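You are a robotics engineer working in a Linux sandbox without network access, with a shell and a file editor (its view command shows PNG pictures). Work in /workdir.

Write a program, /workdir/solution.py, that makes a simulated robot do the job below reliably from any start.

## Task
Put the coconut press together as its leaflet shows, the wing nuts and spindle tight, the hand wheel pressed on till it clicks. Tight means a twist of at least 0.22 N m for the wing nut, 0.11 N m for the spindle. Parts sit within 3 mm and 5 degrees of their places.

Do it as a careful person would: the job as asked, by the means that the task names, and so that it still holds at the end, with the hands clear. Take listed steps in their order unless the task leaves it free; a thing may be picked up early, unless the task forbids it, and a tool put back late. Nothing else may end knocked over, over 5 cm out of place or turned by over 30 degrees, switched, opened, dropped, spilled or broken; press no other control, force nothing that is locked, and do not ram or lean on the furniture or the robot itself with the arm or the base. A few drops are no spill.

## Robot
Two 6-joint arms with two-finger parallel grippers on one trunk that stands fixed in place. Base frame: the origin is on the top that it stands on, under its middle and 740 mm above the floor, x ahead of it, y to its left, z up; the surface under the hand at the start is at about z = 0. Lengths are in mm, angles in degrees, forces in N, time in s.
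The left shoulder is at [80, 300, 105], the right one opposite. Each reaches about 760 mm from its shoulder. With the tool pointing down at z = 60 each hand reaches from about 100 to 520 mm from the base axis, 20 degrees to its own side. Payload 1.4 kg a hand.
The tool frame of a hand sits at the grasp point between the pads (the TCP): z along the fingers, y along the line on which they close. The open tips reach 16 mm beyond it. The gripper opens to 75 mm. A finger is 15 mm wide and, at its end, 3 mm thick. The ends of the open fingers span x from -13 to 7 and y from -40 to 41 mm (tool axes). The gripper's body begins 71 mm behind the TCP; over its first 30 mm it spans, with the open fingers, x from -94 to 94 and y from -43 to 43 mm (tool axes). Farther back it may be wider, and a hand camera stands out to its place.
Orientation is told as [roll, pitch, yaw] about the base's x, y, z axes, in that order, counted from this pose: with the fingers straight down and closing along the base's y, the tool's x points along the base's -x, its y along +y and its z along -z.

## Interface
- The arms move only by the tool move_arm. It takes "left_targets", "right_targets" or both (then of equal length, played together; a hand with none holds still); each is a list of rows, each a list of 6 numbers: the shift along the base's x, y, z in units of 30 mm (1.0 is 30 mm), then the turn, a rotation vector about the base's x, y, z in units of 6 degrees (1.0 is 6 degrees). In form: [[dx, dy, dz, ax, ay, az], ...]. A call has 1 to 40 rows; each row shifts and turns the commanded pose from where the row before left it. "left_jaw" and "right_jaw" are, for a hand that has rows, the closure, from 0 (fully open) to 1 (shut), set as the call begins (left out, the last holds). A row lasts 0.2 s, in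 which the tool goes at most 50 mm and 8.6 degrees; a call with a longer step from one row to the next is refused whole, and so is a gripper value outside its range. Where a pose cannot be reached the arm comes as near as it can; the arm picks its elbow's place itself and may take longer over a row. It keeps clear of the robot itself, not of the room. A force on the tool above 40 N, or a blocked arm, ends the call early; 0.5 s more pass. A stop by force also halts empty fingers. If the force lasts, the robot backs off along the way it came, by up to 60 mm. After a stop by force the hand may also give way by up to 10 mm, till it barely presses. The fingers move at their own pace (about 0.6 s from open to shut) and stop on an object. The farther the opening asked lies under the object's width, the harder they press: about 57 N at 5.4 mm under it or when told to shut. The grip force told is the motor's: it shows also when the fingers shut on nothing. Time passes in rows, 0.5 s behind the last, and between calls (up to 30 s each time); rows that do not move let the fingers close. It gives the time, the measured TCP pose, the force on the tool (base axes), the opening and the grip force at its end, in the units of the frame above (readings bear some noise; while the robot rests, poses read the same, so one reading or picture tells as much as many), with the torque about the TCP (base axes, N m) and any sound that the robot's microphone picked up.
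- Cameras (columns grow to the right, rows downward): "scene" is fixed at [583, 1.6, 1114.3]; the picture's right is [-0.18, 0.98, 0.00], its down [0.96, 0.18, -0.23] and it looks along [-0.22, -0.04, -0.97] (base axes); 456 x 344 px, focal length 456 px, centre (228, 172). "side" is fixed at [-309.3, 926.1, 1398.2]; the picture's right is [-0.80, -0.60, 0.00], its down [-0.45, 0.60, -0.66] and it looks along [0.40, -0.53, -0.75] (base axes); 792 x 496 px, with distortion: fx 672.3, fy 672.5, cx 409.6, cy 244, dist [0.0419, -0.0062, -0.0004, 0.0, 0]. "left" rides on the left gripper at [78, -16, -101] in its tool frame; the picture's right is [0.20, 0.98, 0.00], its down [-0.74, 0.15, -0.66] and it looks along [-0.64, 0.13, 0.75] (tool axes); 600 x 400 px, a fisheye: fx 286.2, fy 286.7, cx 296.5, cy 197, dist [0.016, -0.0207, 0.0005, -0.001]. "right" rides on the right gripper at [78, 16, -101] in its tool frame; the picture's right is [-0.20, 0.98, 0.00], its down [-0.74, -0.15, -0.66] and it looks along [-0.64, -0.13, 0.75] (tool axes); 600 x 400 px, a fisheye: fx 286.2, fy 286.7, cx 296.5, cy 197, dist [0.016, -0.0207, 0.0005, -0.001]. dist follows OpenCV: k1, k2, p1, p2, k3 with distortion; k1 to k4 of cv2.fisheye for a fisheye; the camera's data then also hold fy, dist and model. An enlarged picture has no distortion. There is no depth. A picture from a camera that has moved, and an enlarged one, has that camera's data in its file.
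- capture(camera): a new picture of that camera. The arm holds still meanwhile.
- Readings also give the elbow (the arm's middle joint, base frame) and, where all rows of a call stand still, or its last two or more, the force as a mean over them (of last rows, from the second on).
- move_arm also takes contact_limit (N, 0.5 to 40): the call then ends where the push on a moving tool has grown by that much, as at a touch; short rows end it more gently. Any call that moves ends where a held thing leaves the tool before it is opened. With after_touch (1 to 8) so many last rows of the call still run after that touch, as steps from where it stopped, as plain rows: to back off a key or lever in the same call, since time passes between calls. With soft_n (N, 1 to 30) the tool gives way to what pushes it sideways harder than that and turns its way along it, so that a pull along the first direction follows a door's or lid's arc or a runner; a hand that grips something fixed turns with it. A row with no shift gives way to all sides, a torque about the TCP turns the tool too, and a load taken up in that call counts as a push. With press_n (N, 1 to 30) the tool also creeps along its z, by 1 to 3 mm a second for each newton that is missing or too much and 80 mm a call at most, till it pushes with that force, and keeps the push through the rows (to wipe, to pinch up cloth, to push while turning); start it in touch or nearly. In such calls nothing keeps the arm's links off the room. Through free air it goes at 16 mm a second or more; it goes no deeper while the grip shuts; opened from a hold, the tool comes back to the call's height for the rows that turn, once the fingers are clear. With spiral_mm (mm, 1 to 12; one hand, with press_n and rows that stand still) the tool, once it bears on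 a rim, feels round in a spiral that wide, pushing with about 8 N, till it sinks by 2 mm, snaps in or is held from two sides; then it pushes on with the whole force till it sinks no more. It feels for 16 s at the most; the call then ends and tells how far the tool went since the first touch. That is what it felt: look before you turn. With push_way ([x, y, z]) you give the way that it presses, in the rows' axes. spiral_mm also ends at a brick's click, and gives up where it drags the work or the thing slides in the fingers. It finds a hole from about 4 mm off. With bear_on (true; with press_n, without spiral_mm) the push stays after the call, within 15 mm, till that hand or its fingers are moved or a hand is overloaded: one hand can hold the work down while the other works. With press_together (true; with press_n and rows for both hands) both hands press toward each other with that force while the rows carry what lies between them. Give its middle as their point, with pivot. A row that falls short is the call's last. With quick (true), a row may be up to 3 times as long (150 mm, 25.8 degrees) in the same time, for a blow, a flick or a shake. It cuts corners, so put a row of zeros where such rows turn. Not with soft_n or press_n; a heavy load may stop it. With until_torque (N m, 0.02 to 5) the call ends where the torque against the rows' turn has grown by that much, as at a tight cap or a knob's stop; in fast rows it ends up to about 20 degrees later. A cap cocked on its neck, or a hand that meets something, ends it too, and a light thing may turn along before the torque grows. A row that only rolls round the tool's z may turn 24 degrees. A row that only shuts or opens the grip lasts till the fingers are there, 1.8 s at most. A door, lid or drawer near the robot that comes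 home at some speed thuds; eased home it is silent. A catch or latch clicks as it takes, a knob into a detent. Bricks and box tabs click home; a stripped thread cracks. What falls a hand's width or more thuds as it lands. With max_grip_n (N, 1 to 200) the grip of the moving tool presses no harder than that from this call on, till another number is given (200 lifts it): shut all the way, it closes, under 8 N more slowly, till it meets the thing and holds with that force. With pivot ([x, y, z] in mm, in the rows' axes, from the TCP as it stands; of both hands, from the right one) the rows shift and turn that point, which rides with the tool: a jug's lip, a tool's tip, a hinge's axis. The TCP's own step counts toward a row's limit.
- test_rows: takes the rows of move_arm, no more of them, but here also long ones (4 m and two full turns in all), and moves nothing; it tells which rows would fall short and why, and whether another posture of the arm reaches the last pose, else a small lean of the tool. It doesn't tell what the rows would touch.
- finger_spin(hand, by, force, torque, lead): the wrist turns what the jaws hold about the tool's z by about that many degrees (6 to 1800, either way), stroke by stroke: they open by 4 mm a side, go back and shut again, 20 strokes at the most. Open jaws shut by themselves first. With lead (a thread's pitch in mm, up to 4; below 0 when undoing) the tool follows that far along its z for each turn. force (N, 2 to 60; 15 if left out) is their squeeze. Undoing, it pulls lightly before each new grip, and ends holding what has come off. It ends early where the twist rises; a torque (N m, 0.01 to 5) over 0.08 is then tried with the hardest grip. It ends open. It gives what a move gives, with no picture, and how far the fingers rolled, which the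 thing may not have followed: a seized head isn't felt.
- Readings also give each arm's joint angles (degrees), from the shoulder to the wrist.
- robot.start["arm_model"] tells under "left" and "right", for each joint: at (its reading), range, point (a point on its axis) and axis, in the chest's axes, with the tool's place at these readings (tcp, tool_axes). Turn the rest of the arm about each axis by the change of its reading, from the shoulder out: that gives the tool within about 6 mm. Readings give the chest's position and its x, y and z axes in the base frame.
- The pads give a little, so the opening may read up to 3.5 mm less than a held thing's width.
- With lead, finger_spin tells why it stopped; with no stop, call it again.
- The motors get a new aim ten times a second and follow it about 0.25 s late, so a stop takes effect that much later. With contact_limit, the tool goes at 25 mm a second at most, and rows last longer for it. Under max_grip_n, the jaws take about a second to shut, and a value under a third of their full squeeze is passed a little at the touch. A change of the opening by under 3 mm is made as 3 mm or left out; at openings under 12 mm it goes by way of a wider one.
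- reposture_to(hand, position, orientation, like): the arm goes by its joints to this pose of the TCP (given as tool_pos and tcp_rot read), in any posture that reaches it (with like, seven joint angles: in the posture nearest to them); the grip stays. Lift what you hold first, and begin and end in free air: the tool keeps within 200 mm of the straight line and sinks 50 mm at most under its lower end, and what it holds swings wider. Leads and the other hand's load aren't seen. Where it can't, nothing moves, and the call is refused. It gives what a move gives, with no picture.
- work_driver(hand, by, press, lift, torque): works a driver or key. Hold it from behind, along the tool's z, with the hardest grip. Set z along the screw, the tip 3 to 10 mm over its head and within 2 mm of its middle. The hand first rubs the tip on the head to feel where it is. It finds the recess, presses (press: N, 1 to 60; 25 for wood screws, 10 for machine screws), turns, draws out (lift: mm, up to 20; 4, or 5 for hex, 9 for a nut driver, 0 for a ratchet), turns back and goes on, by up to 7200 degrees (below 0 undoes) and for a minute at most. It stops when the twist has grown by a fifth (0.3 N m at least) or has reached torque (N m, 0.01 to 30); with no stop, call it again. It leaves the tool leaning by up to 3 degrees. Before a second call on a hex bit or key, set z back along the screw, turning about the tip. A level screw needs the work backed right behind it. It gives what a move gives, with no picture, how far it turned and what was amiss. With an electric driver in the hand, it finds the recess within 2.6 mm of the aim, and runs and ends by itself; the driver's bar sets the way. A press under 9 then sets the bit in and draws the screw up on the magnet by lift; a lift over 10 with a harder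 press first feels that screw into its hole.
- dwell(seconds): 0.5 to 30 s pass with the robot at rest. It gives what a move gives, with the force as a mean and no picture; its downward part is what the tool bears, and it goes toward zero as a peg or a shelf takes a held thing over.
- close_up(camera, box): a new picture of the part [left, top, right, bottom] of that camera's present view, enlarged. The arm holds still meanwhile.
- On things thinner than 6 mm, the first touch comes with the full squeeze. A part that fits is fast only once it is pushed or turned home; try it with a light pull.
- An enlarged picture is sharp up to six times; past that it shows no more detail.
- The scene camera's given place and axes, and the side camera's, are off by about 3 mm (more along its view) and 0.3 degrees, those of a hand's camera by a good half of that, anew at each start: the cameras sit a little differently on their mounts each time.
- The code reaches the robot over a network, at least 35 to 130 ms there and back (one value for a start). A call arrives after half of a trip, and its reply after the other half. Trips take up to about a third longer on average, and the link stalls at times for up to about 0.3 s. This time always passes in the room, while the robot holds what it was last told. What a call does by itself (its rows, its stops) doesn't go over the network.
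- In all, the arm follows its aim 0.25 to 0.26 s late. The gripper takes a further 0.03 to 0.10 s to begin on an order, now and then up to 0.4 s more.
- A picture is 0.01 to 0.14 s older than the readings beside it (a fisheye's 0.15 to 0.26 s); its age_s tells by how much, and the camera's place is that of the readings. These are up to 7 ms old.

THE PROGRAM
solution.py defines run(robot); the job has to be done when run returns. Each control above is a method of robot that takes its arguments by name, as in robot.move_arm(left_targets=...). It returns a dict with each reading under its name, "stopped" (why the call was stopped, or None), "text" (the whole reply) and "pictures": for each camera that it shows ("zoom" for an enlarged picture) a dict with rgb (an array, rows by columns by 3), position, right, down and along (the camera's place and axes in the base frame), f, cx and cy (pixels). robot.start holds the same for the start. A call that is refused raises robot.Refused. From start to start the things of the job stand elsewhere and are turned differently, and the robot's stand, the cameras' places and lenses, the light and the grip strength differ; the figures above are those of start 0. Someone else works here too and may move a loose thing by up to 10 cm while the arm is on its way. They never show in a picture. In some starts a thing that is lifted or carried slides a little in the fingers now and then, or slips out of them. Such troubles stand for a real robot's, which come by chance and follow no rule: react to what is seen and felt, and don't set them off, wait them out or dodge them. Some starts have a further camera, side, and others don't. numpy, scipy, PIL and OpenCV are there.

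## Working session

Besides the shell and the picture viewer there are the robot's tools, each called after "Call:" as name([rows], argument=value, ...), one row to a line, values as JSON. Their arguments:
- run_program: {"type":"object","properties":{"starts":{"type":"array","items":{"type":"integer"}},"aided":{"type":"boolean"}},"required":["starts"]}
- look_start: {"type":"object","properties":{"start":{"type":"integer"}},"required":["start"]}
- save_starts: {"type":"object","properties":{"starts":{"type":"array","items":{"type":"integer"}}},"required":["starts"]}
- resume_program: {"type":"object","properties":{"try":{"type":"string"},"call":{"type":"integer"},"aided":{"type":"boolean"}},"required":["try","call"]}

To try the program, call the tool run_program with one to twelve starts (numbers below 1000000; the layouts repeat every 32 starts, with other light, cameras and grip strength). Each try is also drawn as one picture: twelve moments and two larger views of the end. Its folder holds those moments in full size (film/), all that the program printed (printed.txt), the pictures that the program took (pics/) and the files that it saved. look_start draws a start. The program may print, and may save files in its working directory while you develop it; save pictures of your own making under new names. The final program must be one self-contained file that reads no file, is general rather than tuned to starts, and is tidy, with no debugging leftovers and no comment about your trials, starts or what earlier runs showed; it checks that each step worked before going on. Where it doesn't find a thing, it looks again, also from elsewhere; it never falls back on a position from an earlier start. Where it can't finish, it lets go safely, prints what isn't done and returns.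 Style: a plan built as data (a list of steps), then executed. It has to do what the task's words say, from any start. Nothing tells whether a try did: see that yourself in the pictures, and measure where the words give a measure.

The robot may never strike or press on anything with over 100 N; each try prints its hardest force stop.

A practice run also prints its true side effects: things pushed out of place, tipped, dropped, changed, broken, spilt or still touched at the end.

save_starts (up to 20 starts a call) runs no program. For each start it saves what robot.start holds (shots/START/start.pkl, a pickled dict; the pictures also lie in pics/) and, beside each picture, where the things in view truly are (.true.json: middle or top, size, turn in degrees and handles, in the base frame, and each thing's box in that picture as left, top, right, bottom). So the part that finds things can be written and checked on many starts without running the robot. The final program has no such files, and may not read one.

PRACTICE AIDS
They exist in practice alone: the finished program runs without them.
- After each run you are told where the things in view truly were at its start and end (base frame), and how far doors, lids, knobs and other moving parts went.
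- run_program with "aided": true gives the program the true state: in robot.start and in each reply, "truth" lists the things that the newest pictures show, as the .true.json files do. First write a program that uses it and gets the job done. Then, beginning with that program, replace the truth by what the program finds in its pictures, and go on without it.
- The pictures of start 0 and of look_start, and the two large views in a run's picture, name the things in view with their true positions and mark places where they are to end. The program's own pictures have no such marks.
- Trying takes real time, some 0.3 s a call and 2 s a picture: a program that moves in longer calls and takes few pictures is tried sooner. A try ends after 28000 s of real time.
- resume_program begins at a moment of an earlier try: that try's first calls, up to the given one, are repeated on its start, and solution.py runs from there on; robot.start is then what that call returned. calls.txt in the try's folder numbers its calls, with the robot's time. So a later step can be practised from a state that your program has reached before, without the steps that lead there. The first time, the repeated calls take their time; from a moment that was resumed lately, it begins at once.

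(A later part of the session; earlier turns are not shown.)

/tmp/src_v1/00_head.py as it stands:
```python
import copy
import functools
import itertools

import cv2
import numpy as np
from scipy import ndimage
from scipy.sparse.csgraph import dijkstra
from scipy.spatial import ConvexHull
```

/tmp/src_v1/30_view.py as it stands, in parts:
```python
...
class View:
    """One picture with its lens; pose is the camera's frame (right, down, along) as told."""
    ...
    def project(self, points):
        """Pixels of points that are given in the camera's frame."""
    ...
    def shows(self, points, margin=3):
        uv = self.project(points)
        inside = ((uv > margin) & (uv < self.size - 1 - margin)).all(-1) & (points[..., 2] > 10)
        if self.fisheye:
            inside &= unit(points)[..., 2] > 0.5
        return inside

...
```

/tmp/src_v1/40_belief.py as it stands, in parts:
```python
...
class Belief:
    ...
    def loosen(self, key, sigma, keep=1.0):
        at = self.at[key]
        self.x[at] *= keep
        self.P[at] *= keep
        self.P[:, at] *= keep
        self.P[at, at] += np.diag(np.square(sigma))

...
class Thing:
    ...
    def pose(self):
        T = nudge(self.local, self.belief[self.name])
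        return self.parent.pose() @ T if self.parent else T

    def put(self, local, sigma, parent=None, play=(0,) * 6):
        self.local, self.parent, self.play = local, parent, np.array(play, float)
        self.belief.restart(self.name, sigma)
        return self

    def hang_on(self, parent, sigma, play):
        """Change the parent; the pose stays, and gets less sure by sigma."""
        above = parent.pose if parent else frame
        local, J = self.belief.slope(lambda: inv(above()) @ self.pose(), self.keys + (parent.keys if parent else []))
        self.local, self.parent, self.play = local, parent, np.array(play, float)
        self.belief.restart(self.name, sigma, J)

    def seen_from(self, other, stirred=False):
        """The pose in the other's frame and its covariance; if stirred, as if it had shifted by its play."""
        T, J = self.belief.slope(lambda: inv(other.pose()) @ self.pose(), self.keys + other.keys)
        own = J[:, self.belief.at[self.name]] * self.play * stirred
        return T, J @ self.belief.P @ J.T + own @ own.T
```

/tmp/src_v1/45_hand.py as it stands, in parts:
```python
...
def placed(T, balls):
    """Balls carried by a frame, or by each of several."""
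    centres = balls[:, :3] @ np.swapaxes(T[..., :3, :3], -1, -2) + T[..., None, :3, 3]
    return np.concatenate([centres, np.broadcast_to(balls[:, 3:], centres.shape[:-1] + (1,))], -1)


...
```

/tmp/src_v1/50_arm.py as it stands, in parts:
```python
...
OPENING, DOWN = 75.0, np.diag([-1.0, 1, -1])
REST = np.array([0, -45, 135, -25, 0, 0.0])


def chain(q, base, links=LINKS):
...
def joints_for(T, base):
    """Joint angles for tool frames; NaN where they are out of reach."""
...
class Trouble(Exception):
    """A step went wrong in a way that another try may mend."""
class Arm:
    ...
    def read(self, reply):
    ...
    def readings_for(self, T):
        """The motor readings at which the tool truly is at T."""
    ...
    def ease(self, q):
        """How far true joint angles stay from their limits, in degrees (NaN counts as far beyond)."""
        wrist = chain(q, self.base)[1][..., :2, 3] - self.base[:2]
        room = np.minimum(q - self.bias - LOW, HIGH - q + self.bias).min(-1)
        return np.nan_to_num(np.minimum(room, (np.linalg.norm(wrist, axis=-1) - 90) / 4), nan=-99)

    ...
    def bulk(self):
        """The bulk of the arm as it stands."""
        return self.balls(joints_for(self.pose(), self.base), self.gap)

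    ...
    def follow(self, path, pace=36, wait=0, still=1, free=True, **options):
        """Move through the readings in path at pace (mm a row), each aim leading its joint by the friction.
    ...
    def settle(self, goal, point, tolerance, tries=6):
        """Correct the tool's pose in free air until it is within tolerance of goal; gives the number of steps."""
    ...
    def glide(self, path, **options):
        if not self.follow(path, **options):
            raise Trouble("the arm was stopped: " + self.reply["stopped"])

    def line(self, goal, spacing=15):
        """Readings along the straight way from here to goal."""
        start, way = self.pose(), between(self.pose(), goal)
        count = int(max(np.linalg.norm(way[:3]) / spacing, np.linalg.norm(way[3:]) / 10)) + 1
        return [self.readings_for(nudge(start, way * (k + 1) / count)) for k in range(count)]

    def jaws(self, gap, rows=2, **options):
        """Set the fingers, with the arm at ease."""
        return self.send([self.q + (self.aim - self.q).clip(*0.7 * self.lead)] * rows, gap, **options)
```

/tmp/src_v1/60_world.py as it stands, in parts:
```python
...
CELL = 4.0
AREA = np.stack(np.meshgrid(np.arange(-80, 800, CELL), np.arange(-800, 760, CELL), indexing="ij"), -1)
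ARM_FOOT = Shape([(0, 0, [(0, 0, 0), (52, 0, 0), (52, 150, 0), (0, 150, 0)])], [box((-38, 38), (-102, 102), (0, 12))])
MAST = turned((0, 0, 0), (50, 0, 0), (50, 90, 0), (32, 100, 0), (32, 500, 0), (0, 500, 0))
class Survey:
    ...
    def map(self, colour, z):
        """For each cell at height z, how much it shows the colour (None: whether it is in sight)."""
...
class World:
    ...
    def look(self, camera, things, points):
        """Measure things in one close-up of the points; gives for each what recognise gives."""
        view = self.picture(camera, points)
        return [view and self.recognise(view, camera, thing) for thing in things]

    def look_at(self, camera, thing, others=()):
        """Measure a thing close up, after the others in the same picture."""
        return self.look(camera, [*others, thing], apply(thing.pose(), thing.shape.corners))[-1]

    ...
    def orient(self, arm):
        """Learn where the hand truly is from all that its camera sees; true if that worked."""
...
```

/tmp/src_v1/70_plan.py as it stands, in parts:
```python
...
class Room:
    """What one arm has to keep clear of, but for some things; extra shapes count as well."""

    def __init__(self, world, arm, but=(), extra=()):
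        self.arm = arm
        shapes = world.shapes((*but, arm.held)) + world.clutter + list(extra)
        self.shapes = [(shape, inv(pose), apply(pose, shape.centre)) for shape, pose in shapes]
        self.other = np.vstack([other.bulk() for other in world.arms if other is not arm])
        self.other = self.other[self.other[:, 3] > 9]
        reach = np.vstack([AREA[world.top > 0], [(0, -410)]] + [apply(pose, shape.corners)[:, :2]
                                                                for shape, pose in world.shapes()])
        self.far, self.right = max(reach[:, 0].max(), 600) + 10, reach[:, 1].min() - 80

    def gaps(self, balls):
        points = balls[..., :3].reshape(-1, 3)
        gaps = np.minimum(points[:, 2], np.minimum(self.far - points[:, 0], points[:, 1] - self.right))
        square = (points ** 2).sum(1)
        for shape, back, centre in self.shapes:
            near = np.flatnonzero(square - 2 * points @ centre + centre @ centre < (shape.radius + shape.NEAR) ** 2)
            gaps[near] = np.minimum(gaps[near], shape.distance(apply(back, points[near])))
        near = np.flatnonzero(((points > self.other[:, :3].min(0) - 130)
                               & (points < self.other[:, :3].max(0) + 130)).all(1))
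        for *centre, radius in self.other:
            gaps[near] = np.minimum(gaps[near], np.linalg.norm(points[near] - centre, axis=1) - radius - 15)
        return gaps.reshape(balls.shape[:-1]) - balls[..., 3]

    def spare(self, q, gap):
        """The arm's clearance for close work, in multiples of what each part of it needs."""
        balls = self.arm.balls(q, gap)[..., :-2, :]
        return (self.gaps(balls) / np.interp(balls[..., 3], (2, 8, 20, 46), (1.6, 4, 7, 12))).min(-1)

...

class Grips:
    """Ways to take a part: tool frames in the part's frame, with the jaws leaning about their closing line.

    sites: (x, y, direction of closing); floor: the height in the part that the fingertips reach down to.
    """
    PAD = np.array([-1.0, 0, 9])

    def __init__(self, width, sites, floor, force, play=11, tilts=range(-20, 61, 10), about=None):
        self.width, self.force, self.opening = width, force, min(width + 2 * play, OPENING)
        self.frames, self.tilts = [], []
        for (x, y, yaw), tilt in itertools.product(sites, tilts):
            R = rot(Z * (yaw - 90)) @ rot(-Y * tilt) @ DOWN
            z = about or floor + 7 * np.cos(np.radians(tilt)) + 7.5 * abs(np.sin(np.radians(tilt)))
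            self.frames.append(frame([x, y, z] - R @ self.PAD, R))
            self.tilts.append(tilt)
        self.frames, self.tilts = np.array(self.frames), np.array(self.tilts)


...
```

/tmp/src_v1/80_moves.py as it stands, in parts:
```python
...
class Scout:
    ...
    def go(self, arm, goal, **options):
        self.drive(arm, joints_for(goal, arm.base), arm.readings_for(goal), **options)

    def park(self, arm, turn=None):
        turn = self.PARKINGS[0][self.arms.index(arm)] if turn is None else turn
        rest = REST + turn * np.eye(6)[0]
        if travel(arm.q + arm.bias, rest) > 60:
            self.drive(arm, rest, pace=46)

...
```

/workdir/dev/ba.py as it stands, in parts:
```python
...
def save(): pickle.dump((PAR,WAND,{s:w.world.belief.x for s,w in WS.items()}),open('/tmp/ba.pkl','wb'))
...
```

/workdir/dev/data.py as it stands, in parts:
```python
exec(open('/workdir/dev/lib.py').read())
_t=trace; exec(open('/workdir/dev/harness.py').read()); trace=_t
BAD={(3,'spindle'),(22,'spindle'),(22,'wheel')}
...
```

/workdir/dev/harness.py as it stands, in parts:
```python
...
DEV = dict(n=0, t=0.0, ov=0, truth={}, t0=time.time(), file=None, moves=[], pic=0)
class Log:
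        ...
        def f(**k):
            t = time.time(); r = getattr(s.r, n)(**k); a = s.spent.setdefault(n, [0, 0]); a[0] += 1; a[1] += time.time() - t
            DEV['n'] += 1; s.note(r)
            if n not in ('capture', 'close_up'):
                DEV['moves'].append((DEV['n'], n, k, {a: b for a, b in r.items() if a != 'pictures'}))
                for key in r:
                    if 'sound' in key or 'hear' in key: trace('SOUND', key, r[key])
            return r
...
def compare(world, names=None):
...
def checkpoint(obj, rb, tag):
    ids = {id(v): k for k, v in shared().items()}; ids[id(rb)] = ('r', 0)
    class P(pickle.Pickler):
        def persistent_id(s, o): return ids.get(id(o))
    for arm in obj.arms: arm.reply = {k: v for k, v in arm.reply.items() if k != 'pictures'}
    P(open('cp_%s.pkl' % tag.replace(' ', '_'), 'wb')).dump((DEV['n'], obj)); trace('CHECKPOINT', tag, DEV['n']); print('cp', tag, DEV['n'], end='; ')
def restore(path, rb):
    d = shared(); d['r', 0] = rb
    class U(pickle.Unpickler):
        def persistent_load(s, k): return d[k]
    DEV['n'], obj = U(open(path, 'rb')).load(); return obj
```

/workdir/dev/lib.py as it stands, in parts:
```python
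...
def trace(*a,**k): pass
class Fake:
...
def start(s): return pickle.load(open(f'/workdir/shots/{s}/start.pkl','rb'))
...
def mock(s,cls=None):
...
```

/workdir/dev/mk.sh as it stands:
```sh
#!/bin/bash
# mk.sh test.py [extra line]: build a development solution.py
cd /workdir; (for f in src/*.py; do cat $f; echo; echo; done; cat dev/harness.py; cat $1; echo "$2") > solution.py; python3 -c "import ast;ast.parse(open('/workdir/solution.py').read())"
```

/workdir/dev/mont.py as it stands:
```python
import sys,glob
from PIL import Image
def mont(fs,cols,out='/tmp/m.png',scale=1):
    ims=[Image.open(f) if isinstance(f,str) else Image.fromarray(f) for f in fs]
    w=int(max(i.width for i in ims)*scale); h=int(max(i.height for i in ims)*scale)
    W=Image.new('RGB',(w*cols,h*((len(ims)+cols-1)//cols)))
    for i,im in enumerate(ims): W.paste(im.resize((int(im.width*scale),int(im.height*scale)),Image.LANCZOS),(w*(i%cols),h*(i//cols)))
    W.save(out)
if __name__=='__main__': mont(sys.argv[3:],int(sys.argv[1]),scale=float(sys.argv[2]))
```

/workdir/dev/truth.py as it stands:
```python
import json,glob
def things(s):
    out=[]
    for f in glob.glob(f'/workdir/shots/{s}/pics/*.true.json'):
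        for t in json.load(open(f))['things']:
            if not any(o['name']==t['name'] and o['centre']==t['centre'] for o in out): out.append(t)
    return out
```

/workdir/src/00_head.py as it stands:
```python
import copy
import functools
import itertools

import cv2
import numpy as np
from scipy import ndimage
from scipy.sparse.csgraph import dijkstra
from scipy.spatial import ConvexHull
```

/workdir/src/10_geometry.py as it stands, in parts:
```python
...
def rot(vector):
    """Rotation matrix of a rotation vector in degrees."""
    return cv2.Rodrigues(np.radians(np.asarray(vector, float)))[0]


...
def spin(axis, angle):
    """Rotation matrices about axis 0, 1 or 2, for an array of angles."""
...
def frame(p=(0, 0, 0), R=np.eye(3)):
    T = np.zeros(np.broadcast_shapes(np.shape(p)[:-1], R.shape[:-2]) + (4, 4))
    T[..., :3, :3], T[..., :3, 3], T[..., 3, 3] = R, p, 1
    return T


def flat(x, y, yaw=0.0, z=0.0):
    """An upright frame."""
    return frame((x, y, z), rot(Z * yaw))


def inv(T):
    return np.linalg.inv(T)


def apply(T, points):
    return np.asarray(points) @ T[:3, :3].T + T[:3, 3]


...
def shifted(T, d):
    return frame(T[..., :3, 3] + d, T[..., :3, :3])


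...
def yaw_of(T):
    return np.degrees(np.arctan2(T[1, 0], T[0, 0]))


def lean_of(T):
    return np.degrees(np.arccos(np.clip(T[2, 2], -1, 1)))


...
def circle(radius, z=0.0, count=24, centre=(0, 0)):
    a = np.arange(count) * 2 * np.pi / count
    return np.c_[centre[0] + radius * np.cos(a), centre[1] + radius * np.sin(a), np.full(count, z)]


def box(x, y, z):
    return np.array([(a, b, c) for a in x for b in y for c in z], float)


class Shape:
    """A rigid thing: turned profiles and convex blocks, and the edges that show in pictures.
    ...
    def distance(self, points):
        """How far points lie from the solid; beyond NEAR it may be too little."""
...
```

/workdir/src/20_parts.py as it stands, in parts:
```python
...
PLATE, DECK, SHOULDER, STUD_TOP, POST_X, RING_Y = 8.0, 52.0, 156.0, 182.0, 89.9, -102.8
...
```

```bash
cd /workdir && python3 - <<'E'
s=open('src/70_plan.py').read()
a=s.index('class Grips:')
s=s[:a]+'''PAD = np.array([-1.0, 0, 9])                # the point between the pads that a part is held at


def jaw_frames(sites, tilts, floor=None, about=None):
    """Tool frames in a part's frame, with the jaws leaning about their closing line.

    sites: (x, y, direction of closing); floor: the height that the fingertips reach down to;
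    about: instead of that, the height of the pads' middle.
    """
    frames = []
    for (x, y, yaw), tilt in itertools.product(sites, tilts):
        R = rot(Z * (yaw - 90)) @ rot(-Y * tilt) @ DOWN
        z = about or floor + 7 * np.cos(np.radians(tilt)) + 7.5 * abs(np.sin(np.radians(tilt)))
        frames.append(frame([x, y, z] - R @ PAD, R))
    return frames


class Grips:
    """Ways to take a part with a squeeze of force; each family is (width, frames), the better ones first."""

    def __init__(self, force, play, *families):
        self.frames = np.array([T for _, frames in families for T in frames])
        self.widths = np.array([width for width, frames in families for _ in frames])
        self.tilts = np.degrees(np.arctan2(-self.frames[:, 2, 0], -self.frames[:, 2, 2]))
        self.costs = np.abs(self.tilts) / 200 + [0.2 * k for k, (_, frames) in enumerate(families) for _ in frames]
        self.force, self.opening = force, min(self.widths.max() + 2 * play, OPENING)


def turns(step):
    """Frames turned about z, all the way round."""
    return frame(R=spin(2, np.arange(0, 360, step)))


def alike(kind):
    """The turns about its z that leave a part as it is."""
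    return turns(360 / kind.fold if kind.fold else 15)


def on_wall(radius, angles):
    return [(radius * np.cos(np.radians(a)), radius * np.sin(np.radians(a)), a + flip)
            for a in angles for flip in (0, 180)]


def across(*directions):
    return [(0, 0, direction) for direction in directions]


TILTS = range(-20, 61, 10)
GRIPS = {
    "beaker": Grips(12, 9, (52, jaw_frames(across(90), TILTS, 23))),
    "pan": Grips(45, 7, (3, jaw_frames(on_wall(64.5, range(-65, 246, 10)), range(-20, 41, 10), 7.5))),
    "sieve": Grips(30, 11, (16, jaw_frames(across(90), TILTS, 8.5))),
    "bag": Grips(20, 11, (23, jaw_frames(across(90), TILTS, 54.5))),
    "cylinder": Grips(45, 8, (3, jaw_frames(on_wall(46.3, [0]), TILTS, 73))),
    "piston": Grips(40, 11, (24, jaw_frames(across(90), TILTS, 29.5))),
    "crossbar": Grips(55, 9, (31.7, jaw_frames(across(90), TILTS, 3)),
                      (28.5, jaw_frames(across(*range(-75, 76, 15)), TILTS, 14.3))),
    "nut": Grips(40, 9, (20.7, jaw_frames(across(90), TILTS, 3.5))),
    "spindle": Grips(50, 10, (27.6, jaw_frames(across(90), [*range(-90, -29, 10), *range(30, 91, 5)], about=57))),
    "wheel": Grips(50, 9, (48.5, jaw_frames(across(30), range(-20, 81, 10), about=19.5))),
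}
'''
open('src/70_plan.py','w').write(s)
E
cat > src/85_skills.py <<'E'
# ---------------------------------------------------------------- picking and placing

class Step:
    """A part and its seat, a frame on a support (None: the table); free: its turn about the vertical is free.

    gates: the heights above the seat at which the part has to pass something closely;
    slack: how exactly it has to be aimed there; finish: the Worker's method that ends the step;
    beside: other parts that show where the seat is; pitch and torque: of its thread.
    """

    def __init__(self, part, support, seat, gates, slack, free=True, finish="set_down", beside=(), pitch=0, torque=0):
        self.part, self.support, self.offset, self.gates, self.slack = part, support, seat, gates, slack
        self.free, self.finish, self.beside, self.pitch, self.torque = free, finish, beside, pitch, torque


Choice = collections.namedtuple("Choice", "merit arm grip width way")


class Planner(Scout):
    """Chooses arm and grip for a step."""

    def seat(self, step):
        return self.world[step.support].pose() @ step.offset if step.support else step.offset

    def table_merits(self, arm, thing, poses, which=slice(None)):
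        """Merits of grips on a thing that lies at each of the poses: (pose, grip, like turn of the part)."""
        grips = grips_of(thing)
        tools = poses[:, None, None] @ alike(thing.kind) @ grips.frames[which, None]
        room = Room(self.world, arm, (thing,), [(thing.shape, poses[0])] if len(poses) == 1 else [])
        merits, level = np.full(tools.shape[:3], -1.0), np.abs(tools[..., 2, 1]) < 0.1
        merits[level] = room.merits(tools[level], grips.opening, (0, 22, 55))
        return merits

    def seat_merits(self, arm, step):
        """Merits of each grip (rows) for each way (columns) in which the part may be turned at its seat."""
        thing, seat, top = self.world[step.part], self.seat(step), max(step.gates)
        grips, ways = grips_of(thing), turns(15) if step.free else alike(thing.kind)
        room = Room(self.world, arm, (thing,), [] if step.free else [(thing.shape, seat)])
        lifts = (top - 5, top + 22) if step.pitch else (0, top / 2 + 6, top + 22)
        merits = room.merits(seat @ ways @ grips.frames[:, None], grips.opening, lifts)
        if step.pitch:
            merits = np.min([np.roll(merits, k, 1) for k in range(6)], axis=0)
        return merits, ways

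    def best(self, arm, thing, pick, place, ways, which=slice(None)):
        """The best choice from the merits of picking (grip, like turn) and of placing (grip, way)."""
        grips, a, b = grips_of(thing), pick.max(1), place.max(1)
        merit = np.where(np.minimum(a, b) > 0, np.minimum(a, b) + 0.2 * (a + b) - grips.costs[which] + 1, 0)
        g = merit.argmax()
        like = alike(thing.kind)[pick[g].argmax()]
        return Choice(merit[g], arm, like @ grips.frames[which][g], grips.widths[which][g],
                      ways[place[g].argmax()] @ inv(like))

    def choose(self, step):
        thing = self.world[step.part]
        return max((self.best(arm, thing, self.table_merits(arm, thing, thing.pose()[None])[0],
                              *self.seat_merits(arm, step)) for arm in self.arms), key=lambda choice: choice.merit)

    def free_places(self, thing, count):
        """Poses at random in which the thing would lie on bare table, well clear of all else."""
        world, rest = self.world, thing.kind.rests[0]
        cells = AREA[ndimage.distance_transform_edt(world.top) * CELL > 45]
        cells = cells[np.min([np.linalg.norm(cells - arm.base[:2], axis=1) for arm in self.arms], axis=0) < 470]
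        cells = cells[self.random.integers(len(cells), size=40 * count)]
        poses = frame(np.c_[cells, np.zeros(len(cells))], spin(2, self.random.uniform(0, 360, len(cells)))) @ rest
        skin = thing.shape.skin[::len(thing.shape.skin) // 60 + 1]
        balls = placed(poses, np.c_[skin, np.zeros(len(skin))])
        on_top = ndimage.map_coordinates(world.top, np.moveaxis(balls[..., :2] - AREA[0, 0], -1, 0) / CELL, order=0)
        clear = Room(world, self.arms[0], (thing,)).apart(balls[..., :3].reshape(-1, 3)).reshape(len(poses), -1)
        return poses[(clear.min(1) > 22) & on_top.all(1)][:count]

    def relay(self, step, after=None):
        """A step that lays the part on the table where a grip takes it on to its seat, and the choice for it."""
        thing, found = self.world[step.part], []
        poses, grips = self.free_places(thing, 250), grips_of(thing)
        if not len(poses):
            raise Trouble("no free place on the table")
        leading = lambda merits: np.argsort(grips.costs - merits.max(1))[:10]
        onward = np.zeros(len(poses))
        for arm in self.arms:
            place = self.seat_merits(arm, step)[0]
            which = [g for g in leading(place) if place[g].max() > 0]
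            merits = np.minimum(self.table_merits(arm, thing, poses, which).max(2), place[which].max(1))
            onward = np.maximum(onward, (merits - 0.5 * grips.costs[which]).max(1, initial=0))
        order = np.argsort(-onward)[:40]
        for arm in self.arms:
            pick = self.table_merits(arm, thing, thing.pose()[None])[0]
            which = leading(pick)
            for k, place in zip(order, self.table_merits(arm, thing, poses[order], which)):
                choice = self.best(arm, thing, pick[which], place, alike(thing.kind), which)
                found.append((min(choice.merit - 1, onward[k]) + 0.3 * onward[k] * (choice.merit > 0), k, choice))
        merit, k, choice = max(found, key=lambda entry: entry[0])
        trace("relay", thing.name, merit, onward[k], choice.arm.name, choice.merit, poses[k][:3, 3], yaw_of(poses[k]))
        if choice.merit <= 0 or onward[k] <= 0:
            raise Trouble(f"no grip takes the {thing.name} to its seat")
        return Step(step.part, None, poses[k], (0,), 4, free=False), choice


class Worker(Planner):
    IN_HAND = [3, 1, 3, 3, 5, 3]

    def hover(self, thing, tool):
        """The lift of the tool at which its fingertips are well above the thing."""
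        return apply(thing.pose(), thing.shape.corners)[:, 2].max() - tool[2, 3] + 42

    def pick(self, thing, choice):
        world, grips, arm = self.world, grips_of(thing), choice.arm
        tool = lambda lift: shifted(thing.pose() @ choice.grip, lift * Z)
        high = self.hover(thing, tool(0))
        self.go(arm, tool(high), gap=grips.opening)
        world.orient(arm)
        for lift in (high - 20, 0):
            if not world.look_at(arm.camera, thing):
                raise Trouble(f"the {thing.name} is not where it was")
            if lift == 0:
                arm.settle(tool(high - 20), PAD, [2, 2, 4, 2, 2, 2])
            arm.glide(arm.line(tool(lift)), pace=10)
        world.look_at(arm.camera, thing)
        arm.settle(tool(0), PAD, [1.2, 1.2, 1, 2, 2, 2])
        arm.jaws(0, rows=7, max_grip_n=grips.force)
        trace("gripped", thing.name, arm.gap, arm.squeeze)
        if not choice.width - 4.5 < arm.gap < choice.width + 4:
            raise Trouble(f"the fingers did not get the {thing.name}")
        arm.held = thing
        thing.hang_on(arm, [0.8, 1.2, 0.8, 1.5, 1.5, 1.5], self.IN_HAND)
        arm.glide(arm.line(shifted(arm.pose(), 35 * Z)), pace=12)
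        self.check_hold(arm)

    def check_hold(self, arm):
        thing = arm.held
        self.world.belief.loosen(thing.name, [0.1, 0.05, 0.1, 0.1, 0.2, 0.1])
        if not self.world.look_at(arm.camera, thing):
            raise Trouble(f"the {thing.name} is not in the hand")
        trace("hold", thing.name, arm.gap, arm.squeeze, self.world.belief[thing.name])

    def measure(self, arm, step):
        """Look at the held part and at its seat with every camera that can see them."""
        world, thing = self.world, arm.held
        self.check_hold(arm)
        if step.support:
            around = [world[name] for name in (step.support, *step.beside)]
            points = np.vstack([apply(T, thing.shape.corners * [1.25, 1.25, 1]) for T in (thing.pose(), self.seat(step))])
            world.look(arm.camera, around, points)
            for camera in world.fixed:
                world.look(camera, [*around, thing], points)
            trace("relative", thing.name, (inv(self.seat(step)) @ thing.pose())[:3, 3], lean_of(thing.pose()), "sd", np.sqrt(np.diag(thing.seen_from(world[step.support])[1])))

    def height(self, step):
        return self.world[step.part].pose()[2, 3] - self.seat(step)[2, 3]

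    def bring(self, arm, step, way):
        """Carry the held part over its seat and lower it through its gates."""
        thing = arm.held
        tool = lambda lift: shifted(self.seat(step) @ way @ inv(thing.pose()) @ arm.pose(), lift * Z)
        self.go(arm, tool(step.gates[0] + 22))
        self.world.orient(arm)
        self.measure(arm, step)
        for gate in step.gates:
            for attempt in range(5):
                arm.glide(arm.line(tool(gate + 4)), pace=8, free=gate == step.gates[0])
                for _ in range(3):
                    self.measure(arm, step)
                    foot = (inv(arm.pose()) @ thing.pose())[:3, 3]
                    if not arm.settle(tool(gate + 4), foot, [step.slack, step.slack, 2, 1, 1, 1.5]):
                        break
                if not step.support or step.pitch:
                    break
                arm.glide(arm.line(tool(max(gate - 7, -2))), pace=5, free=False)
                self.check_hold(arm)
                trace("gate", gate, self.height(step), arm.force, (inv(self.seat(step)) @ thing.pose())[:2, 3])
                if self.height(step) < gate - 3:
                    break
            else:
                raise Trouble(f"the {thing.name} does not go in")
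        return tool

    def set_down(self, arm, step, tool):
        thing, world = arm.held, self.world
        for _ in range(20):
            goal = max(self.height(step) - 12, -2.5)
            arm.glide(arm.line(tool(goal)), pace=5, free=False, still=2)
            trace("down", goal, self.height(step), arm.force, (inv(self.seat(step)) @ thing.pose())[:2, 3])
            if goal <= -2.5 or self.height(step) > goal + 8:
                break
        self.measure(arm, step)
        self.release(arm, world["stand"] if step.support else None)
        for camera in (arm.camera, *world.fixed):
            world.look_at(camera, thing, [world[step.support]] if step.support else [])
        T = inv(self.seat(step)) @ thing.pose()
        trace("placed", thing.name, T[:3, 3], lean_of(T), yaw_of(T), "in stand", (inv(world["stand"].pose()) @ thing.pose())[:3, 3])

    def release(self, arm, parent):
        thing = arm.held
        thing.hang_on(parent, [0.7, 0.7, 0.7, 0.7, 0.7, 1], [2, 2, 2, 2, 2, 2])
        arm.held = None
        arm.jaws(grips_of(thing).opening, rows=3)
        arm.glide(arm.line(shifted(arm.pose(), (self.hover(thing, arm.pose()) - 10) * Z)), pace=12)

    def carry_out(self, step, choice):
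        for other in self.arms:
            if other is not choice.arm:
                self.park(other)
        self.pick(self.world[step.part], choice)
        getattr(self, step.finish)(choice.arm, step, self.bring(choice.arm, step, choice.way))

    def fit_part(self, step):
        choice = self.choose(step)
        trace("choose", step.part, choice.arm.name, choice.merit, choice.width, lean_of(DOWN @ choice.grip[:3, :3]))
        if choice.merit < 1.1:
            self.carry_out(*self.relay(step))
            choice = self.choose(step)
        if choice.merit <= 0:
            raise Trouble(f"no grip takes the {step.part} to its seat")
        self.carry_out(step, choice)
E
cat >> src/70_plan.py <<'E'


def grips_of(thing):
    return GRIPS[thing.name.split()[-1]]
E
python3 - <<'E'
s=open('/workdir/src/70_plan.py').read()
s=s.replace('''    def gaps(self, balls):
        points = balls[..., :3].reshape(-1, 3)
        gaps = np.minimum(points[:, 2], np.minimum(self.far - points[:, 0], points[:, 1] - self.right))
        square = (points ** 2).sum(1)
        for shape, back, centre in self.shapes:
            near = np.flatnonzero(square - 2 * points @ centre + centre @ centre < (shape.radius + shape.NEAR) ** 2)
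            gaps[near] = np.minimum(gaps[near], shape.distance(apply(back, points[near])))
''','''    def apart(self, points):
        """How far points lie from the things and the room's walls."""
        gaps, square = np.minimum(self.far - points[:, 0], points[:, 1] - self.right), (points ** 2).sum(1)
        for shape, back, centre in self.shapes:
            near = np.flatnonzero(square - 2 * points @ centre + centre @ centre < (shape.radius + shape.NEAR) ** 2)
            gaps[near] = np.minimum(gaps[near], shape.distance(apply(back, points[near])))
        return gaps

    def gaps(self, balls):
        points = balls[..., :3].reshape(-1, 3)
        gaps = np.minimum(points[:, 2], self.apart(points))
''')
open('/workdir/src/70_plan.py','w').write(s)
E
sed -i '1i import collections' src/00_head.py
cat > src/90_main.py <<'E'
# ---------------------------------------------------------------- the job

PLAN = [
    Step("beaker", "stand", flat(0, RING_Y, z=PLATE), (44, 6), 0.7),
    Step("pan", "stand", flat(0, 0, z=DECK), (12,), 0.9, free=False),
    Step("sieve", "pan", flat(0, 0, z=4.2), (8,), 0.8),
    Step("bag", "sieve", flat(0, 0, z=4.7), (16,), 0.7, beside=("pan",)),
    Step("cylinder", "pan", flat(0, 0, z=4.1), (70, 9), 0.9, beside=("bag",)),
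    Step("piston", "cylinder", flat(0, 0, z=51), (37,), 0.7),
    Step("crossbar", "stand", flat(0, 0, z=SHOULDER), (26,), 0.6, free=False),
    Step("first nut", "stand", flat(POST_X, 0, z=SHOULDER + 12), (14,), 0.5, finish="screw", pitch=1.5, torque=0.22),
    Step("second nut", "stand", flat(-POST_X, 0, z=SHOULDER + 12), (14,), 0.5, finish="screw", pitch=1.5, torque=0.22),
    Step("spindle", "crossbar", flat(0, 0, z=-3), (25,), 0.6, finish="screw", pitch=4, torque=0.11),
    Step("wheel", "spindle", flat(0, 0, z=63.7), (11,), 0.6, finish="press_on"),
]
E
cat > /tmp/v.py <<'E'
exec(open('/workdir/dev/lib.py').read())
for s in range(32):
    w=mock(s); W=w.world; T=W['stand'].pose(); out='%2d %4.0f %4.0f %4.0f '%(s,T[0,3],T[1,3],yaw_of(T))
    W.top[:]=(AREA[...,0]>20)&(AREA[...,0]<650)&(AREA[...,1]>-480)&(AREA[...,1]<T[1,3]+430)
    for st in [PLAN[1]]+PLAN[6:]:
        for p in PLAN[:PLAN.index(st)]: W[p.part].put(w.seat(p),[.1]*6)
        th=W[st.part]; c=w.choose(st); f=lambda c:'%s%.1f/%2.0f'%(c.arm.name[0],c.merit,np.degrees(np.arctan2(-c.grip[2,0],-c.grip[2,2])))
        out+=' | %s %s'%(st.part[:3],f(c))
        if c.merit<1.1:
            try:
                t=time.time(); r,c=w.relay(st); th.put(r.offset,[.1]*6); out+=' R %s %s'%(f(c),f(w.choose(st)))
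            except Trouble as e: out+=' FAIL %.1f %.1f'%tuple(w.seat_merits(a,st)[0].max() for a in w.arms)
    print(out,flush=True)
E
time python3 /tmp/v.py
```

```text
 0  386  -45  -88  | pan l2.6/40 | cro r2.4/40 | fir r2.1/30 | sec l0.0/-20 FAIL 1.3 1.3 | spi l0.0/-90 R r2.4/-80 r2.6/50 | whe l0.0/-20 R r2.8/-0 r2.6/40
 1  359 -209    1  | pan l2.3/40 | cro r2.4/40 | fir l0.0/-20 FAIL -1.0 1.3 | sec r2.3/40 | spi l0.0/-90 FAIL 1.3 1.3 | whe r2.6/40
 2  347   -5  -97  | pan l2.6/40 | cro r2.4/40 | fir r1.9/30 | sec l2.5/40 | spi l0.0/-90 R r2.5/-60 r2.6/50 | whe r2.6/40
 3  413  -64  -85  | pan l2.6/40 | cro r1.8/40 | fir l0.0/-20 R r2.4/-10 r2.6/40 | sec r2.6/40 | spi l0.0/-90 R r2.6/-50 r2.6/50 | whe r1.8/40
 4  367 -134  -93  | pan r2.7/20 | cro r1.8/30 | fir r2.6/40 | sec r2.5/40 | spi r2.5/65 | whe r2.0/40
 5  306   35   96  | pan l2.7/20 | cro r2.4/40 | fir r2.2/40 | sec r2.6/40 | spi l0.0/-90 FAIL 1.3 1.3 | whe r2.6/40
 6  345   32 -100  | pan l1.8/40 | cro r2.4/40 | fir r2.4/40 | sec l0.0/-20 R r2.7/20 l2.6/40 | spi r2.3/75 | whe l0.0/-20 R r2.8/-0 r2.6/40
 7  330 -258  101  | pan r1.4/-10 | cro r1.8/40 | fir r2.6/40 | sec r2.6/40 | spi r1.8/60 | whe r2.6/40
 8  438  -45  -85  | pan l2.6/40 | cro r2.4/40 | fir l0.0/-20 FAIL -1.0 1.3 | sec l0.0/-20 R r2.5/20 l2.6/40 | spi r2.6/50 | whe r2.6/40
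 9  364 -274  -93  | pan r2.6/40 | cro r1.9/30 | fir l0.0/-20 FAIL -1.0 1.3 | sec r2.6/40 | spi r2.6/50 | whe r2.6/40
10  338 -123  -11  | pan r2.2/40 | cro r2.5/30 | fir r2.3/40 | sec r1.5/30 | spi l0.0/-90 FAIL 1.3 1.3 | whe r2.6/40
11  394 -256  -90  | pan r2.7/30 | cro r1.8/40 | fir r2.1/30 | sec r2.6/40 | spi r2.3/55 | whe r1.9/50
12  239   31   -3  | pan l2.7/20 | cro r2.0/40 | fir r2.6/40 | sec r1.1/30 | spi l0.0/-90 R r2.6/-50 r2.6/50 | whe r1.4/40
13  213  -74  -14  | pan l2.7/20 | cro r1.8/40 | fir r2.2/30 | sec r2.1/40 | spi l0.0/-90 R r2.4/-80 r2.6/50 | whe r2.6/40
14  364   51  -93  | pan l0.0/-20 R l2.6/-10 l2.7/30 | cro r2.4/40 | fir r2.5/40 | sec l0.0/-20 R r2.7/20 l2.6/40 | spi r2.0/85 | whe l0.0/-20 R r2.4/-0 r2.6/40
15  340  -17  -92  | pan r2.7/30 | cro r2.5/30 | fir r2.6/40 | sec r2.6/40 | spi r1.5/60 | whe r1.7/40
16  329   54   97  | pan l2.1/20 | cro r2.4/40 | fir l0.0/-20 R r2.5/-10 l2.6/40 | sec r2.6/40 | spi r2.4/80 | whe l0.0/-20 R r2.8/-0 r2.6/40
17  410   43  -84  | pan l1.6/-20 | cro r2.4/40 | fir r2.6/40 | sec l0.0/-20 R r2.7/20 l2.6/40 | spi r2.5/60 | whe l2.6/40
18  350   98  -91  | pan l2.7/20 | cro r2.4/40 | fir r2.6/40 | sec l0.0/-20 R r2.7/20 l2.6/40 | spi l0.0/-90 R r2.1/-90 r2.6/50 | whe r1.6/50
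19  392   56  -92  | pan l2.7/30 | cro r2.4/40 | fir r2.6/40 | sec l0.0/-20 R r2.7/20 l2.6/40 | spi l0.0/-90 FAIL 1.3 1.3 | whe l2.6/40
20  310  -72  171  | pan l2.6/40 | cro r2.5/30 | fir r2.6/40 | sec l0.0/-20 FAIL -1.0 1.3 | spi r1.7/80 | whe r1.6/30
21  388 -200 -178  | pan r2.6/40 | cro r1.8/40 | fir r2.6/40 | sec r2.6/40 | spi l0.0/-90 R r2.6/-50 r2.6/50 | whe r2.6/40
22  291 -125 -172  | pan r2.7/20 | cro r2.5/30 | fir l0.0/-20 R r2.7/-10 r1.9/40 | sec l0.0/-20 FAIL 1.3 1.3 | spi l0.0/-90 R r1.0/-80 r2.0/65 | whe l0.0/-20 R r2.3/-10 r2.6/40
23  304  -39    0  | pan l2.7/20 | cro r2.4/40 | fir l0.0/-20 R r2.7/20 r2.6/40 | sec r2.6/40 | spi l0.0/-90 FAIL 1.3 1.3 | whe r2.6/40
24  423 -112 -103  | pan l2.6/40 | cro r2.4/40 | fir l0.0/-20 FAIL -1.0 1.3 | sec l0.0/-20 R r2.7/20 r2.4/40 | spi l0.0/-90 FAIL 1.3 1.3 | whe r2.6/40
25  269   60 -178  | pan l2.7/20 | cro r1.8/30 | fir l0.0/-20 R l2.0/10 l2.6/40 | sec l0.0/-20 R r2.7/20 l2.6/40 | spi l0.0/-90 FAIL 1.3 1.3 | whe r2.6/40
26  303  -12  -89  | pan l2.7/20 | cro r2.5/30 | fir r2.3/30 | sec r2.5/40 | spi r1.5/60 | whe r1.4/30
27  439  -36  -90  | pan l2.6/40 | cro r2.4/40 | fir r2.6/40 | sec l0.0/-20 R r2.7/20 l2.6/40 | spi l0.0/-90 R r1.7/-90 r2.6/50 | whe l1.6/50
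28  251 -136 -168  | pan r2.7/20 | cro r2.4/40 | fir l0.0/-20 R r2.7/20 l2.0/40 | sec r2.6/40 | spi r1.1/65 | whe r2.6/40
29  373  -51  -89  | pan l2.7/30 | cro r2.4/40 | fir r2.6/40 | sec l0.0/-20 R r2.6/10 l2.6/40 | spi r2.2/85 | whe r2.6/40
30  359   92   -1  | pan l1.5/40 | cro r2.4/40 | fir l0.0/-20 R r2.7/20 l2.6/40 | sec l0.0/-20 R r2.7/30 r2.6/40 | spi r2.3/60 | whe r1.7/50
31  353  103  -93  | pan l1.6/40 | cro r2.4/40 | fir r1.4/40 | sec l0.0/-20 R r2.7/20 l2.6/40 | spi r2.4/75 | whe r1.7/50
real	0m40.946s
user	0m59.553s
sys	0m0.349s
```

```bash
cd /workdir && cat > /tmp/v.py <<'E'
exec(open('/workdir/dev/lib.py').read())
for s,nm in [(0,'second nut'),(1,'first nut'),(8,'first nut'),(9,'first nut'),(20,'second nut'),(22,'second nut'),(24,'first nut')]+[(s,'spindle') for s in (1,5,10,19,23,24,25,22,28)]:
    w=mock(s); W=w.world; T=W['stand'].pose(); st=[p for p in PLAN if p.part==nm][0]
    for p in PLAN[:PLAN.index(st)]: W[p.part].put(w.seat(p),[.1]*6)
    th=W[nm]; P=th.pose()@inv(th.rest); g=grips_of(th); out='%d %s %s yaw %.0f'%(s,nm,P[:2,3],yaw_of(P))
    for arm in w.arms[1:]:
        tools=th.pose()@alike(th.kind)@g.frames[:,None]; tools=tools[np.abs(tools[...,2,1])<.1]; q=joints_for(tools,arm.base); e=arm.ease(q); R=Room(W,arm,(th,),[(th.shape,th.pose())])
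        ok=e>2.5; out+=' ease %.0f ok %d'%(e.max(),ok.sum())
        if ok.any(): sp=R.spare(q[ok],g.opening); out+=' spare %.2f merit %.2f'%(sp.max(),w.table_merits(arm,th,th.pose()[None]).max())
    near=sorted((float(o.shape.distance(apply(inv(o.pose()),[P[:3,3]+10*Z]))[0].round()),o.name) for o in W.things.values() if o is not th and o.known)[:2]
    print(out,near)
E
time python3 /tmp/v.py
```

```text
0 second nut [ 588. -306.] yaw -75 ease 18 ok 4 spare -2.40 merit -1.00 [(71.0, 'leaflet'), (190.0, 'stand')]
1 first nut [ 141. -329.] yaw -13 ease 24 ok 3 spare -2.43 merit -1.00 [(106.0, 'stand'), (160.0, 'pan')]
8 first nut [ 166. -323.] yaw -11 ease 25 ok 4 spare -0.30 merit -1.00 [(112.0, 'block'), (214.0, 'stand')]
9 first nut [ 651. -466.] yaw 28 ease 42 ok 2 spare -2.51 merit -1.00 [(2.0, 'leaflet'), (224.0, 'stand')]
20 second nut [ 393. -422.] yaw 102 ease 51 ok 11 spare -0.33 merit -1.00 [(22.0, 'spindle'), (106.0, 'block')]
22 second nut [  37. -149.] yaw 133 ease 31 ok 6 spare -0.07 merit -1.00 [(141.0, 'stand'), (183.0, 'wheel')]
24 first nut [ 147. -316.] yaw -107 ease 13 ok 5 spare 0.50 merit -1.00 [(145.0, 'block'), (172.0, 'stand')]
1 spindle [ 426. -588.] yaw -89 ease 17 ok 2 spare -0.45 merit -1.00 [(217.0, 'wheel'), (225.0, 'leaflet')]
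5 spindle [ 599. -207.] yaw 1 ease -52 ok 0 [(72.0, 'leaflet'), (206.0, 'stand')]
10 spindle [ 190. -546.] yaw 178 ease 42 ok 20 spare -0.43 merit -1.00 [(174.0, 'wheel'), (310.0, 'stand')]
19 spindle [ 188. -248.] yaw -122 ease 22 ok 6 spare -0.07 merit -1.00 [(64.0, 'wheel'), (90.0, 'block')]
23 spindle [ 557. -312.] yaw -68 ease 10 ok 2 spare 1.69 merit -1.00 [(83.0, 'leaflet'), (197.0, 'stand')]
24 spindle [ 626. -358.] yaw -81 ease -99 ok 0 [(56.0, 'leaflet'), (190.0, 'stand')]
25 spindle [ 611. -158.] yaw -68 ease -99 ok 0 [(73.0, 'leaflet'), (252.0, 'wheel')]
22 spindle [ 458. -536.] yaw -123 ease 17 ok 17 spare 4.09 merit 0.10 [(239.0, 'leaflet'), (335.0, 'wheel')]
28 spindle [  27. -486.] yaw 128 ease 32 ok 11 spare 3.62 merit 1.30 [(113.0, 'wheel'), (280.0, 'stand')]
real	0m1.540s
user	0m1.597s
sys	0m0.144s
```

```bash
cd /workdir && cat > /tmp/v.py <<'E'
exec(open('/workdir/dev/lib.py').read())
ims=[]
for s in range(32):
    st=start(s)
    if 'side' not in st['pictures'] or len(ims)>=6: continue
    w=Worker(Fake(st)); W=w.world; v=View(st['pictures']['side'])
    for arm in w.arms[:1]:
        P=apply(inv(v.pose),[[*arm.base[:2],70]]); uv=v.project(P)[0]
        if not v.shows(P,50)[0]: continue
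        im=cv2.resize(v.rgb.astype(np.uint8),None,fx=4,fy=4,interpolation=cv2.INTER_CUBIC)
        pts=np.vstack([circle(52,z,40,arm.base[:2]) for z in (0,150)])
        for u,vv in (v.project(apply(inv(v.pose),pts))+.5)*4: cv2.circle(im,(int(u),int(vv)),1,(255,0,0),-1)
        c=(uv*4).astype(int); ims.append(np.clip(im[max(0,c[1]-200):c[1]+200,max(0,c[0]-200):c[0]+200]*1.5,0,255).astype(np.uint8))
mont(ims,3)
E
rm /tmp/m.png; python3 /tmp/v.py
```

```text
(no output)
```

View /tmp/m.png

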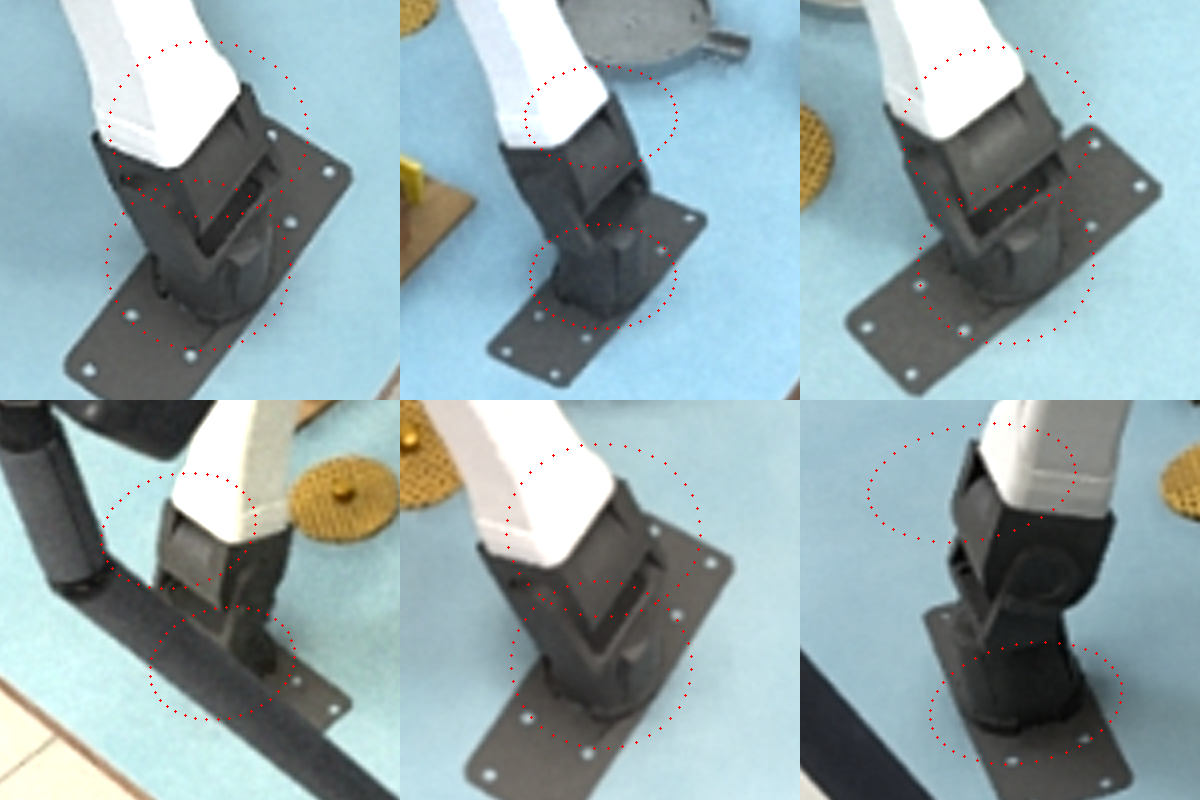

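```bash
cd /workdir && python3 - <<'E'
s=open('src/60_world.py').read()
s=s.replace("ARM_FOOT = Shape([(0, 0, [(0, 0, 0), (52, 0, 0), (52, 150, 0), (0, 150, 0)])], [box((-38, 38), (-102, 102), (0, 12))])",
"ARM_FOOT = Shape([(0, 0, [(0, 0, 0), (39, 0, 0), (39, 55, 0), (56, 85, 0), (56, 135, 0), (0, 150, 0)])],\n                 [box((-38, 38), (-102, 102), (0, 8))])")
open('src/60_world.py','w').write(s)
s=open('src/70_plan.py').read()
s=s.replace('''    "nut": Grips(40, 9, (20.7, jaw_frames(across(90), TILTS, 3.5))),''','''    "nut": Grips(40, 9, (20.7, jaw_frames(across(90), TILTS, 3.5)), (20.7, jaw_frames(across(75, 105), TILTS, 3.5))),''')
open('src/70_plan.py','w').write(s)
E
cat > dev/t_nut.py <<'E'
def about(T, c, ang, dz=0): return shifted(frame(c) @ frame(R=rot(Z*ang)) @ frame(-c) @ T, dz*Z)
def screw(self, arm, step, tool):
    W=self.world; th=arm.held; rb=arm.robot
    checkpoint(self, rb, 'hover')
    def rep(tag, look=True):
        if look:
            W.belief.loosen(th.name,[.3,.3,.3,.5,.5,.5]); W.look_at(arm.camera, th, [W['crossbar']])
        T=inv(self.seat(step))@th.pose(); t=min((e[1] for e in DEV['truth']['nut']),key=lambda t:-t['centre'][2])
        trace('X',tag,'rel',T[:3,3],'yaw',yaw_of(T),'lean',lean_of(T),'F',arm.force,'T',arm.torque,'aim-q',arm.aim-arm.q,'true',t['centre'],t['yaw'],t['tilt'],arm.reply['stopped'])
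    for h in (13,10,7):
        arm.glide(arm.line(tool(h)),pace=4,free=False,still=2); rep('down %d'%h)
    T0=tool(self.height(step)-5); c=self.seat(step)[:3,3]
    for a in range(15,91,15):
        arm.follow([arm.readings_for(about(T0,c,-a))],pace=25,free=False); rep('turn %d'%a)
    checkpoint(self, rb, 'turned')
    arm.follow([arm.readings_for(about(T0,c,-90,14))],pace=4,free=False,still=2); rep('pull')
    arm.follow([arm.readings_for(about(T0,c,-90,2))],pace=4,free=False,still=2); rep('back')
    th.hang_on(W['stand'],[.5]*6,[1]*6); arm.held=None; arm.jaws(60,rows=4); rep('open')
    print(arm.reply['text'])
Worker.screw=screw
def run(robot):
    rb = Log(robot)
    try:
        w = restore('/workdir/runs/019_start12/cp_crossbar.pkl', rb)
        for step in PLAN[6:8]:
            checkpoint(w, rb, step.part); w.fit_part(step); compare(w.world, [step.part, 'stand'])
        checkpoint(w, rb, 'end')
    except Exception: traceback.print_exc()
    finally: rb.save()
E
dev/mk.sh dev/t_nut.py
```

```text
(no output)
```

Call:
resume_program(try="019_start12", call=347, aided=true)

```text
start 12: the program ran to its end; ended at 352 s after 0 calls; force stops 0; side effects: none; picture: runs/020_start12/film.png
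truly, at the start (base frame, mm): press stand middle [238.0, 5.0, 91.0], turned -3.0 degrees; drip pan middle [269.0, 226.0, 10.0], turned -102.0 degrees; sieve disc middle [230.0, 384.0, 11.0], turned -109.0 degrees; pulp bag middle [505.0, 365.0, 33.0], turned -60.0 degrees; press cylinder middle [437.0, 177.0, 44.0], turned -81.0 degrees; piston middle [169.0, -189.0, 23.0], turned -147.0 degrees; crossbar middle [545.0, -327.0, 11.0], turned 44.0 degrees; enamel beaker middle [376.0, -223.0, 19.0], turned 37.0 degrees; wing nut middle [375.0, -309.0, 12.0], turned 103.0 degrees; wing nut middle [284.0, -222.0, 12.0], turned -120.0 degrees; spindle middle [394.0, -411.0, 12.0], turned 131.0 degrees; hand wheel middle [185.0, -314.0, 13.0], turned 179.0 degrees; spindle block middle [260.0, -310.0, 14.0], turned 90.0 degrees; locking peg middle [460.0, 525.0, 46.0], turned 90.0 degrees; cross divider middle [290.0, 516.0, 35.0], turned 0.0 degrees; locking peg middle [460.0, 575.0, 46.0], turned 90.0 degrees
truly, at the end (base frame, mm): press stand middle [238.0, 5.0, 91.0], turned -3.0 degrees; drip pan middle [239.0, 14.0, 62.0], turned -3.0 degrees; sieve disc middle [239.0, 30.0, 67.0], turned -173.0 degrees; pulp bag middle [238.0, 30.0, 94.0], turned -91.0 degrees; press cylinder middle [241.0, 31.0, 100.0], turned -173.0 degrees; piston middle [241.0, 30.0, 130.0], turned -134.0 degrees; crossbar middle [545.0, -327.0, 11.0], turned 44.0 degrees; enamel beaker middle [233.0, -72.0, 27.0], turned 94.0 degrees; wing nut middle [375.0, -309.0, 12.0], turned 103.0 degrees; wing nut middle [284.0, -222.0, 12.0], turned -120.0 degrees; spindle middle [394.0, -411.0, 12.0], turned 131.0 degrees; hand wheel middle [185.0, -314.0, 13.0], turned 179.0 degrees;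 press leaflet middle [594.0, 25.0, 133.0], turned -90.0 degrees; spindle block middle [260.0, -310.0, 14.0], turned 90.0 degrees
cp crossbar 347; Traceback (most recent call last):
  File "solution.py", line 1878, in run
    checkpoint(w, rb, step.part); w.fit_part(step); compare(w.world, [step.part, 'stand'])
                                  ~~~~~~~~~~^^^^^^
  File "solution.py", line 1761, in fit_part
    self.carry_out(*self.relay(step))
                    ~~~~~~~~~~^^^^^^
  File "solution.py", line 1646, in relay
    raise Trouble(f"no grip takes the {thing.name} to its seat")
<run_path>.Trouble: no grip takes the crossbar to its seat
{} real 235 cpu 1 sim 352.4
```

```bash
cd /workdir && python3 - <<'E'
s=open('src/70_plan.py').read()
s=s.replace('''    """What one arm has to keep clear of, but for some things; extra shapes count as well."""

    def __init__(self, world, arm, but=(), extra=()):''','''    """What one arm has to keep clear of, but for some things; extra shapes count as well.

    alone: take the other arm to be parked.
    """

    def __init__(self, world, arm, but=(), extra=(), alone=False):''')
s=s.replace('''        self.other = np.vstack([other.bulk() for other in world.arms if other is not arm])
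''','''        other = world.arms[arm is world.arms[0]]
        self.other = other.balls(PARKED[other.name], other.gap) if alone else other.bulk()
''')
open('src/70_plan.py','w').write(s)
s=open('src/50_arm.py').read()
s=s.replace("REST = np.array([0, -45, 135, -25, 0, 0.0])\n","REST = np.array([0, -45, 135, -25, 0, 0.0])\nPARKED = {\"left\": REST + [45, 0, 0, 0, 0, 0], \"right\": REST}\n")
open('src/50_arm.py','w').write(s)
s=open('src/85_skills.py').read()
s=s.replace("if len(poses) == 1 else [])","if len(poses) == 1 else [], True)").replace("[] if step.free else [(thing.shape, seat)])","[] if step.free else [(thing.shape, seat)], True)")
open('src/85_skills.py','w').write(s)
E
dev/mk.sh dev/t_nut.py; cat > /tmp/v.py <<'E'
exec(open('/workdir/dev/lib.py').read())
_t=trace; exec(open('/workdir/dev/harness.py').read()); trace=lambda *a,**k: print(*map(fmt,a))
w=restore('/workdir/runs/019_start12/cp_crossbar.pkl',None)
for st in PLAN[6:]:
    c=w.choose(st); print(st.part,c.arm.name,c.merit,c.width)
    if c.merit<1.1: w.relay(st)
    w.world[st.part].put(w.seat(st),[.1]*6)
E
python3 /tmp/v.py
```

```text
crossbar right 2.1076759637960727 28.5
first nut right 1.8677376288920389 20.7
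second nut right 2.009725722356006 20.7
spindle right 2.0629438878069473 27.6
wheel right 1.3471855323498079 48.5
```

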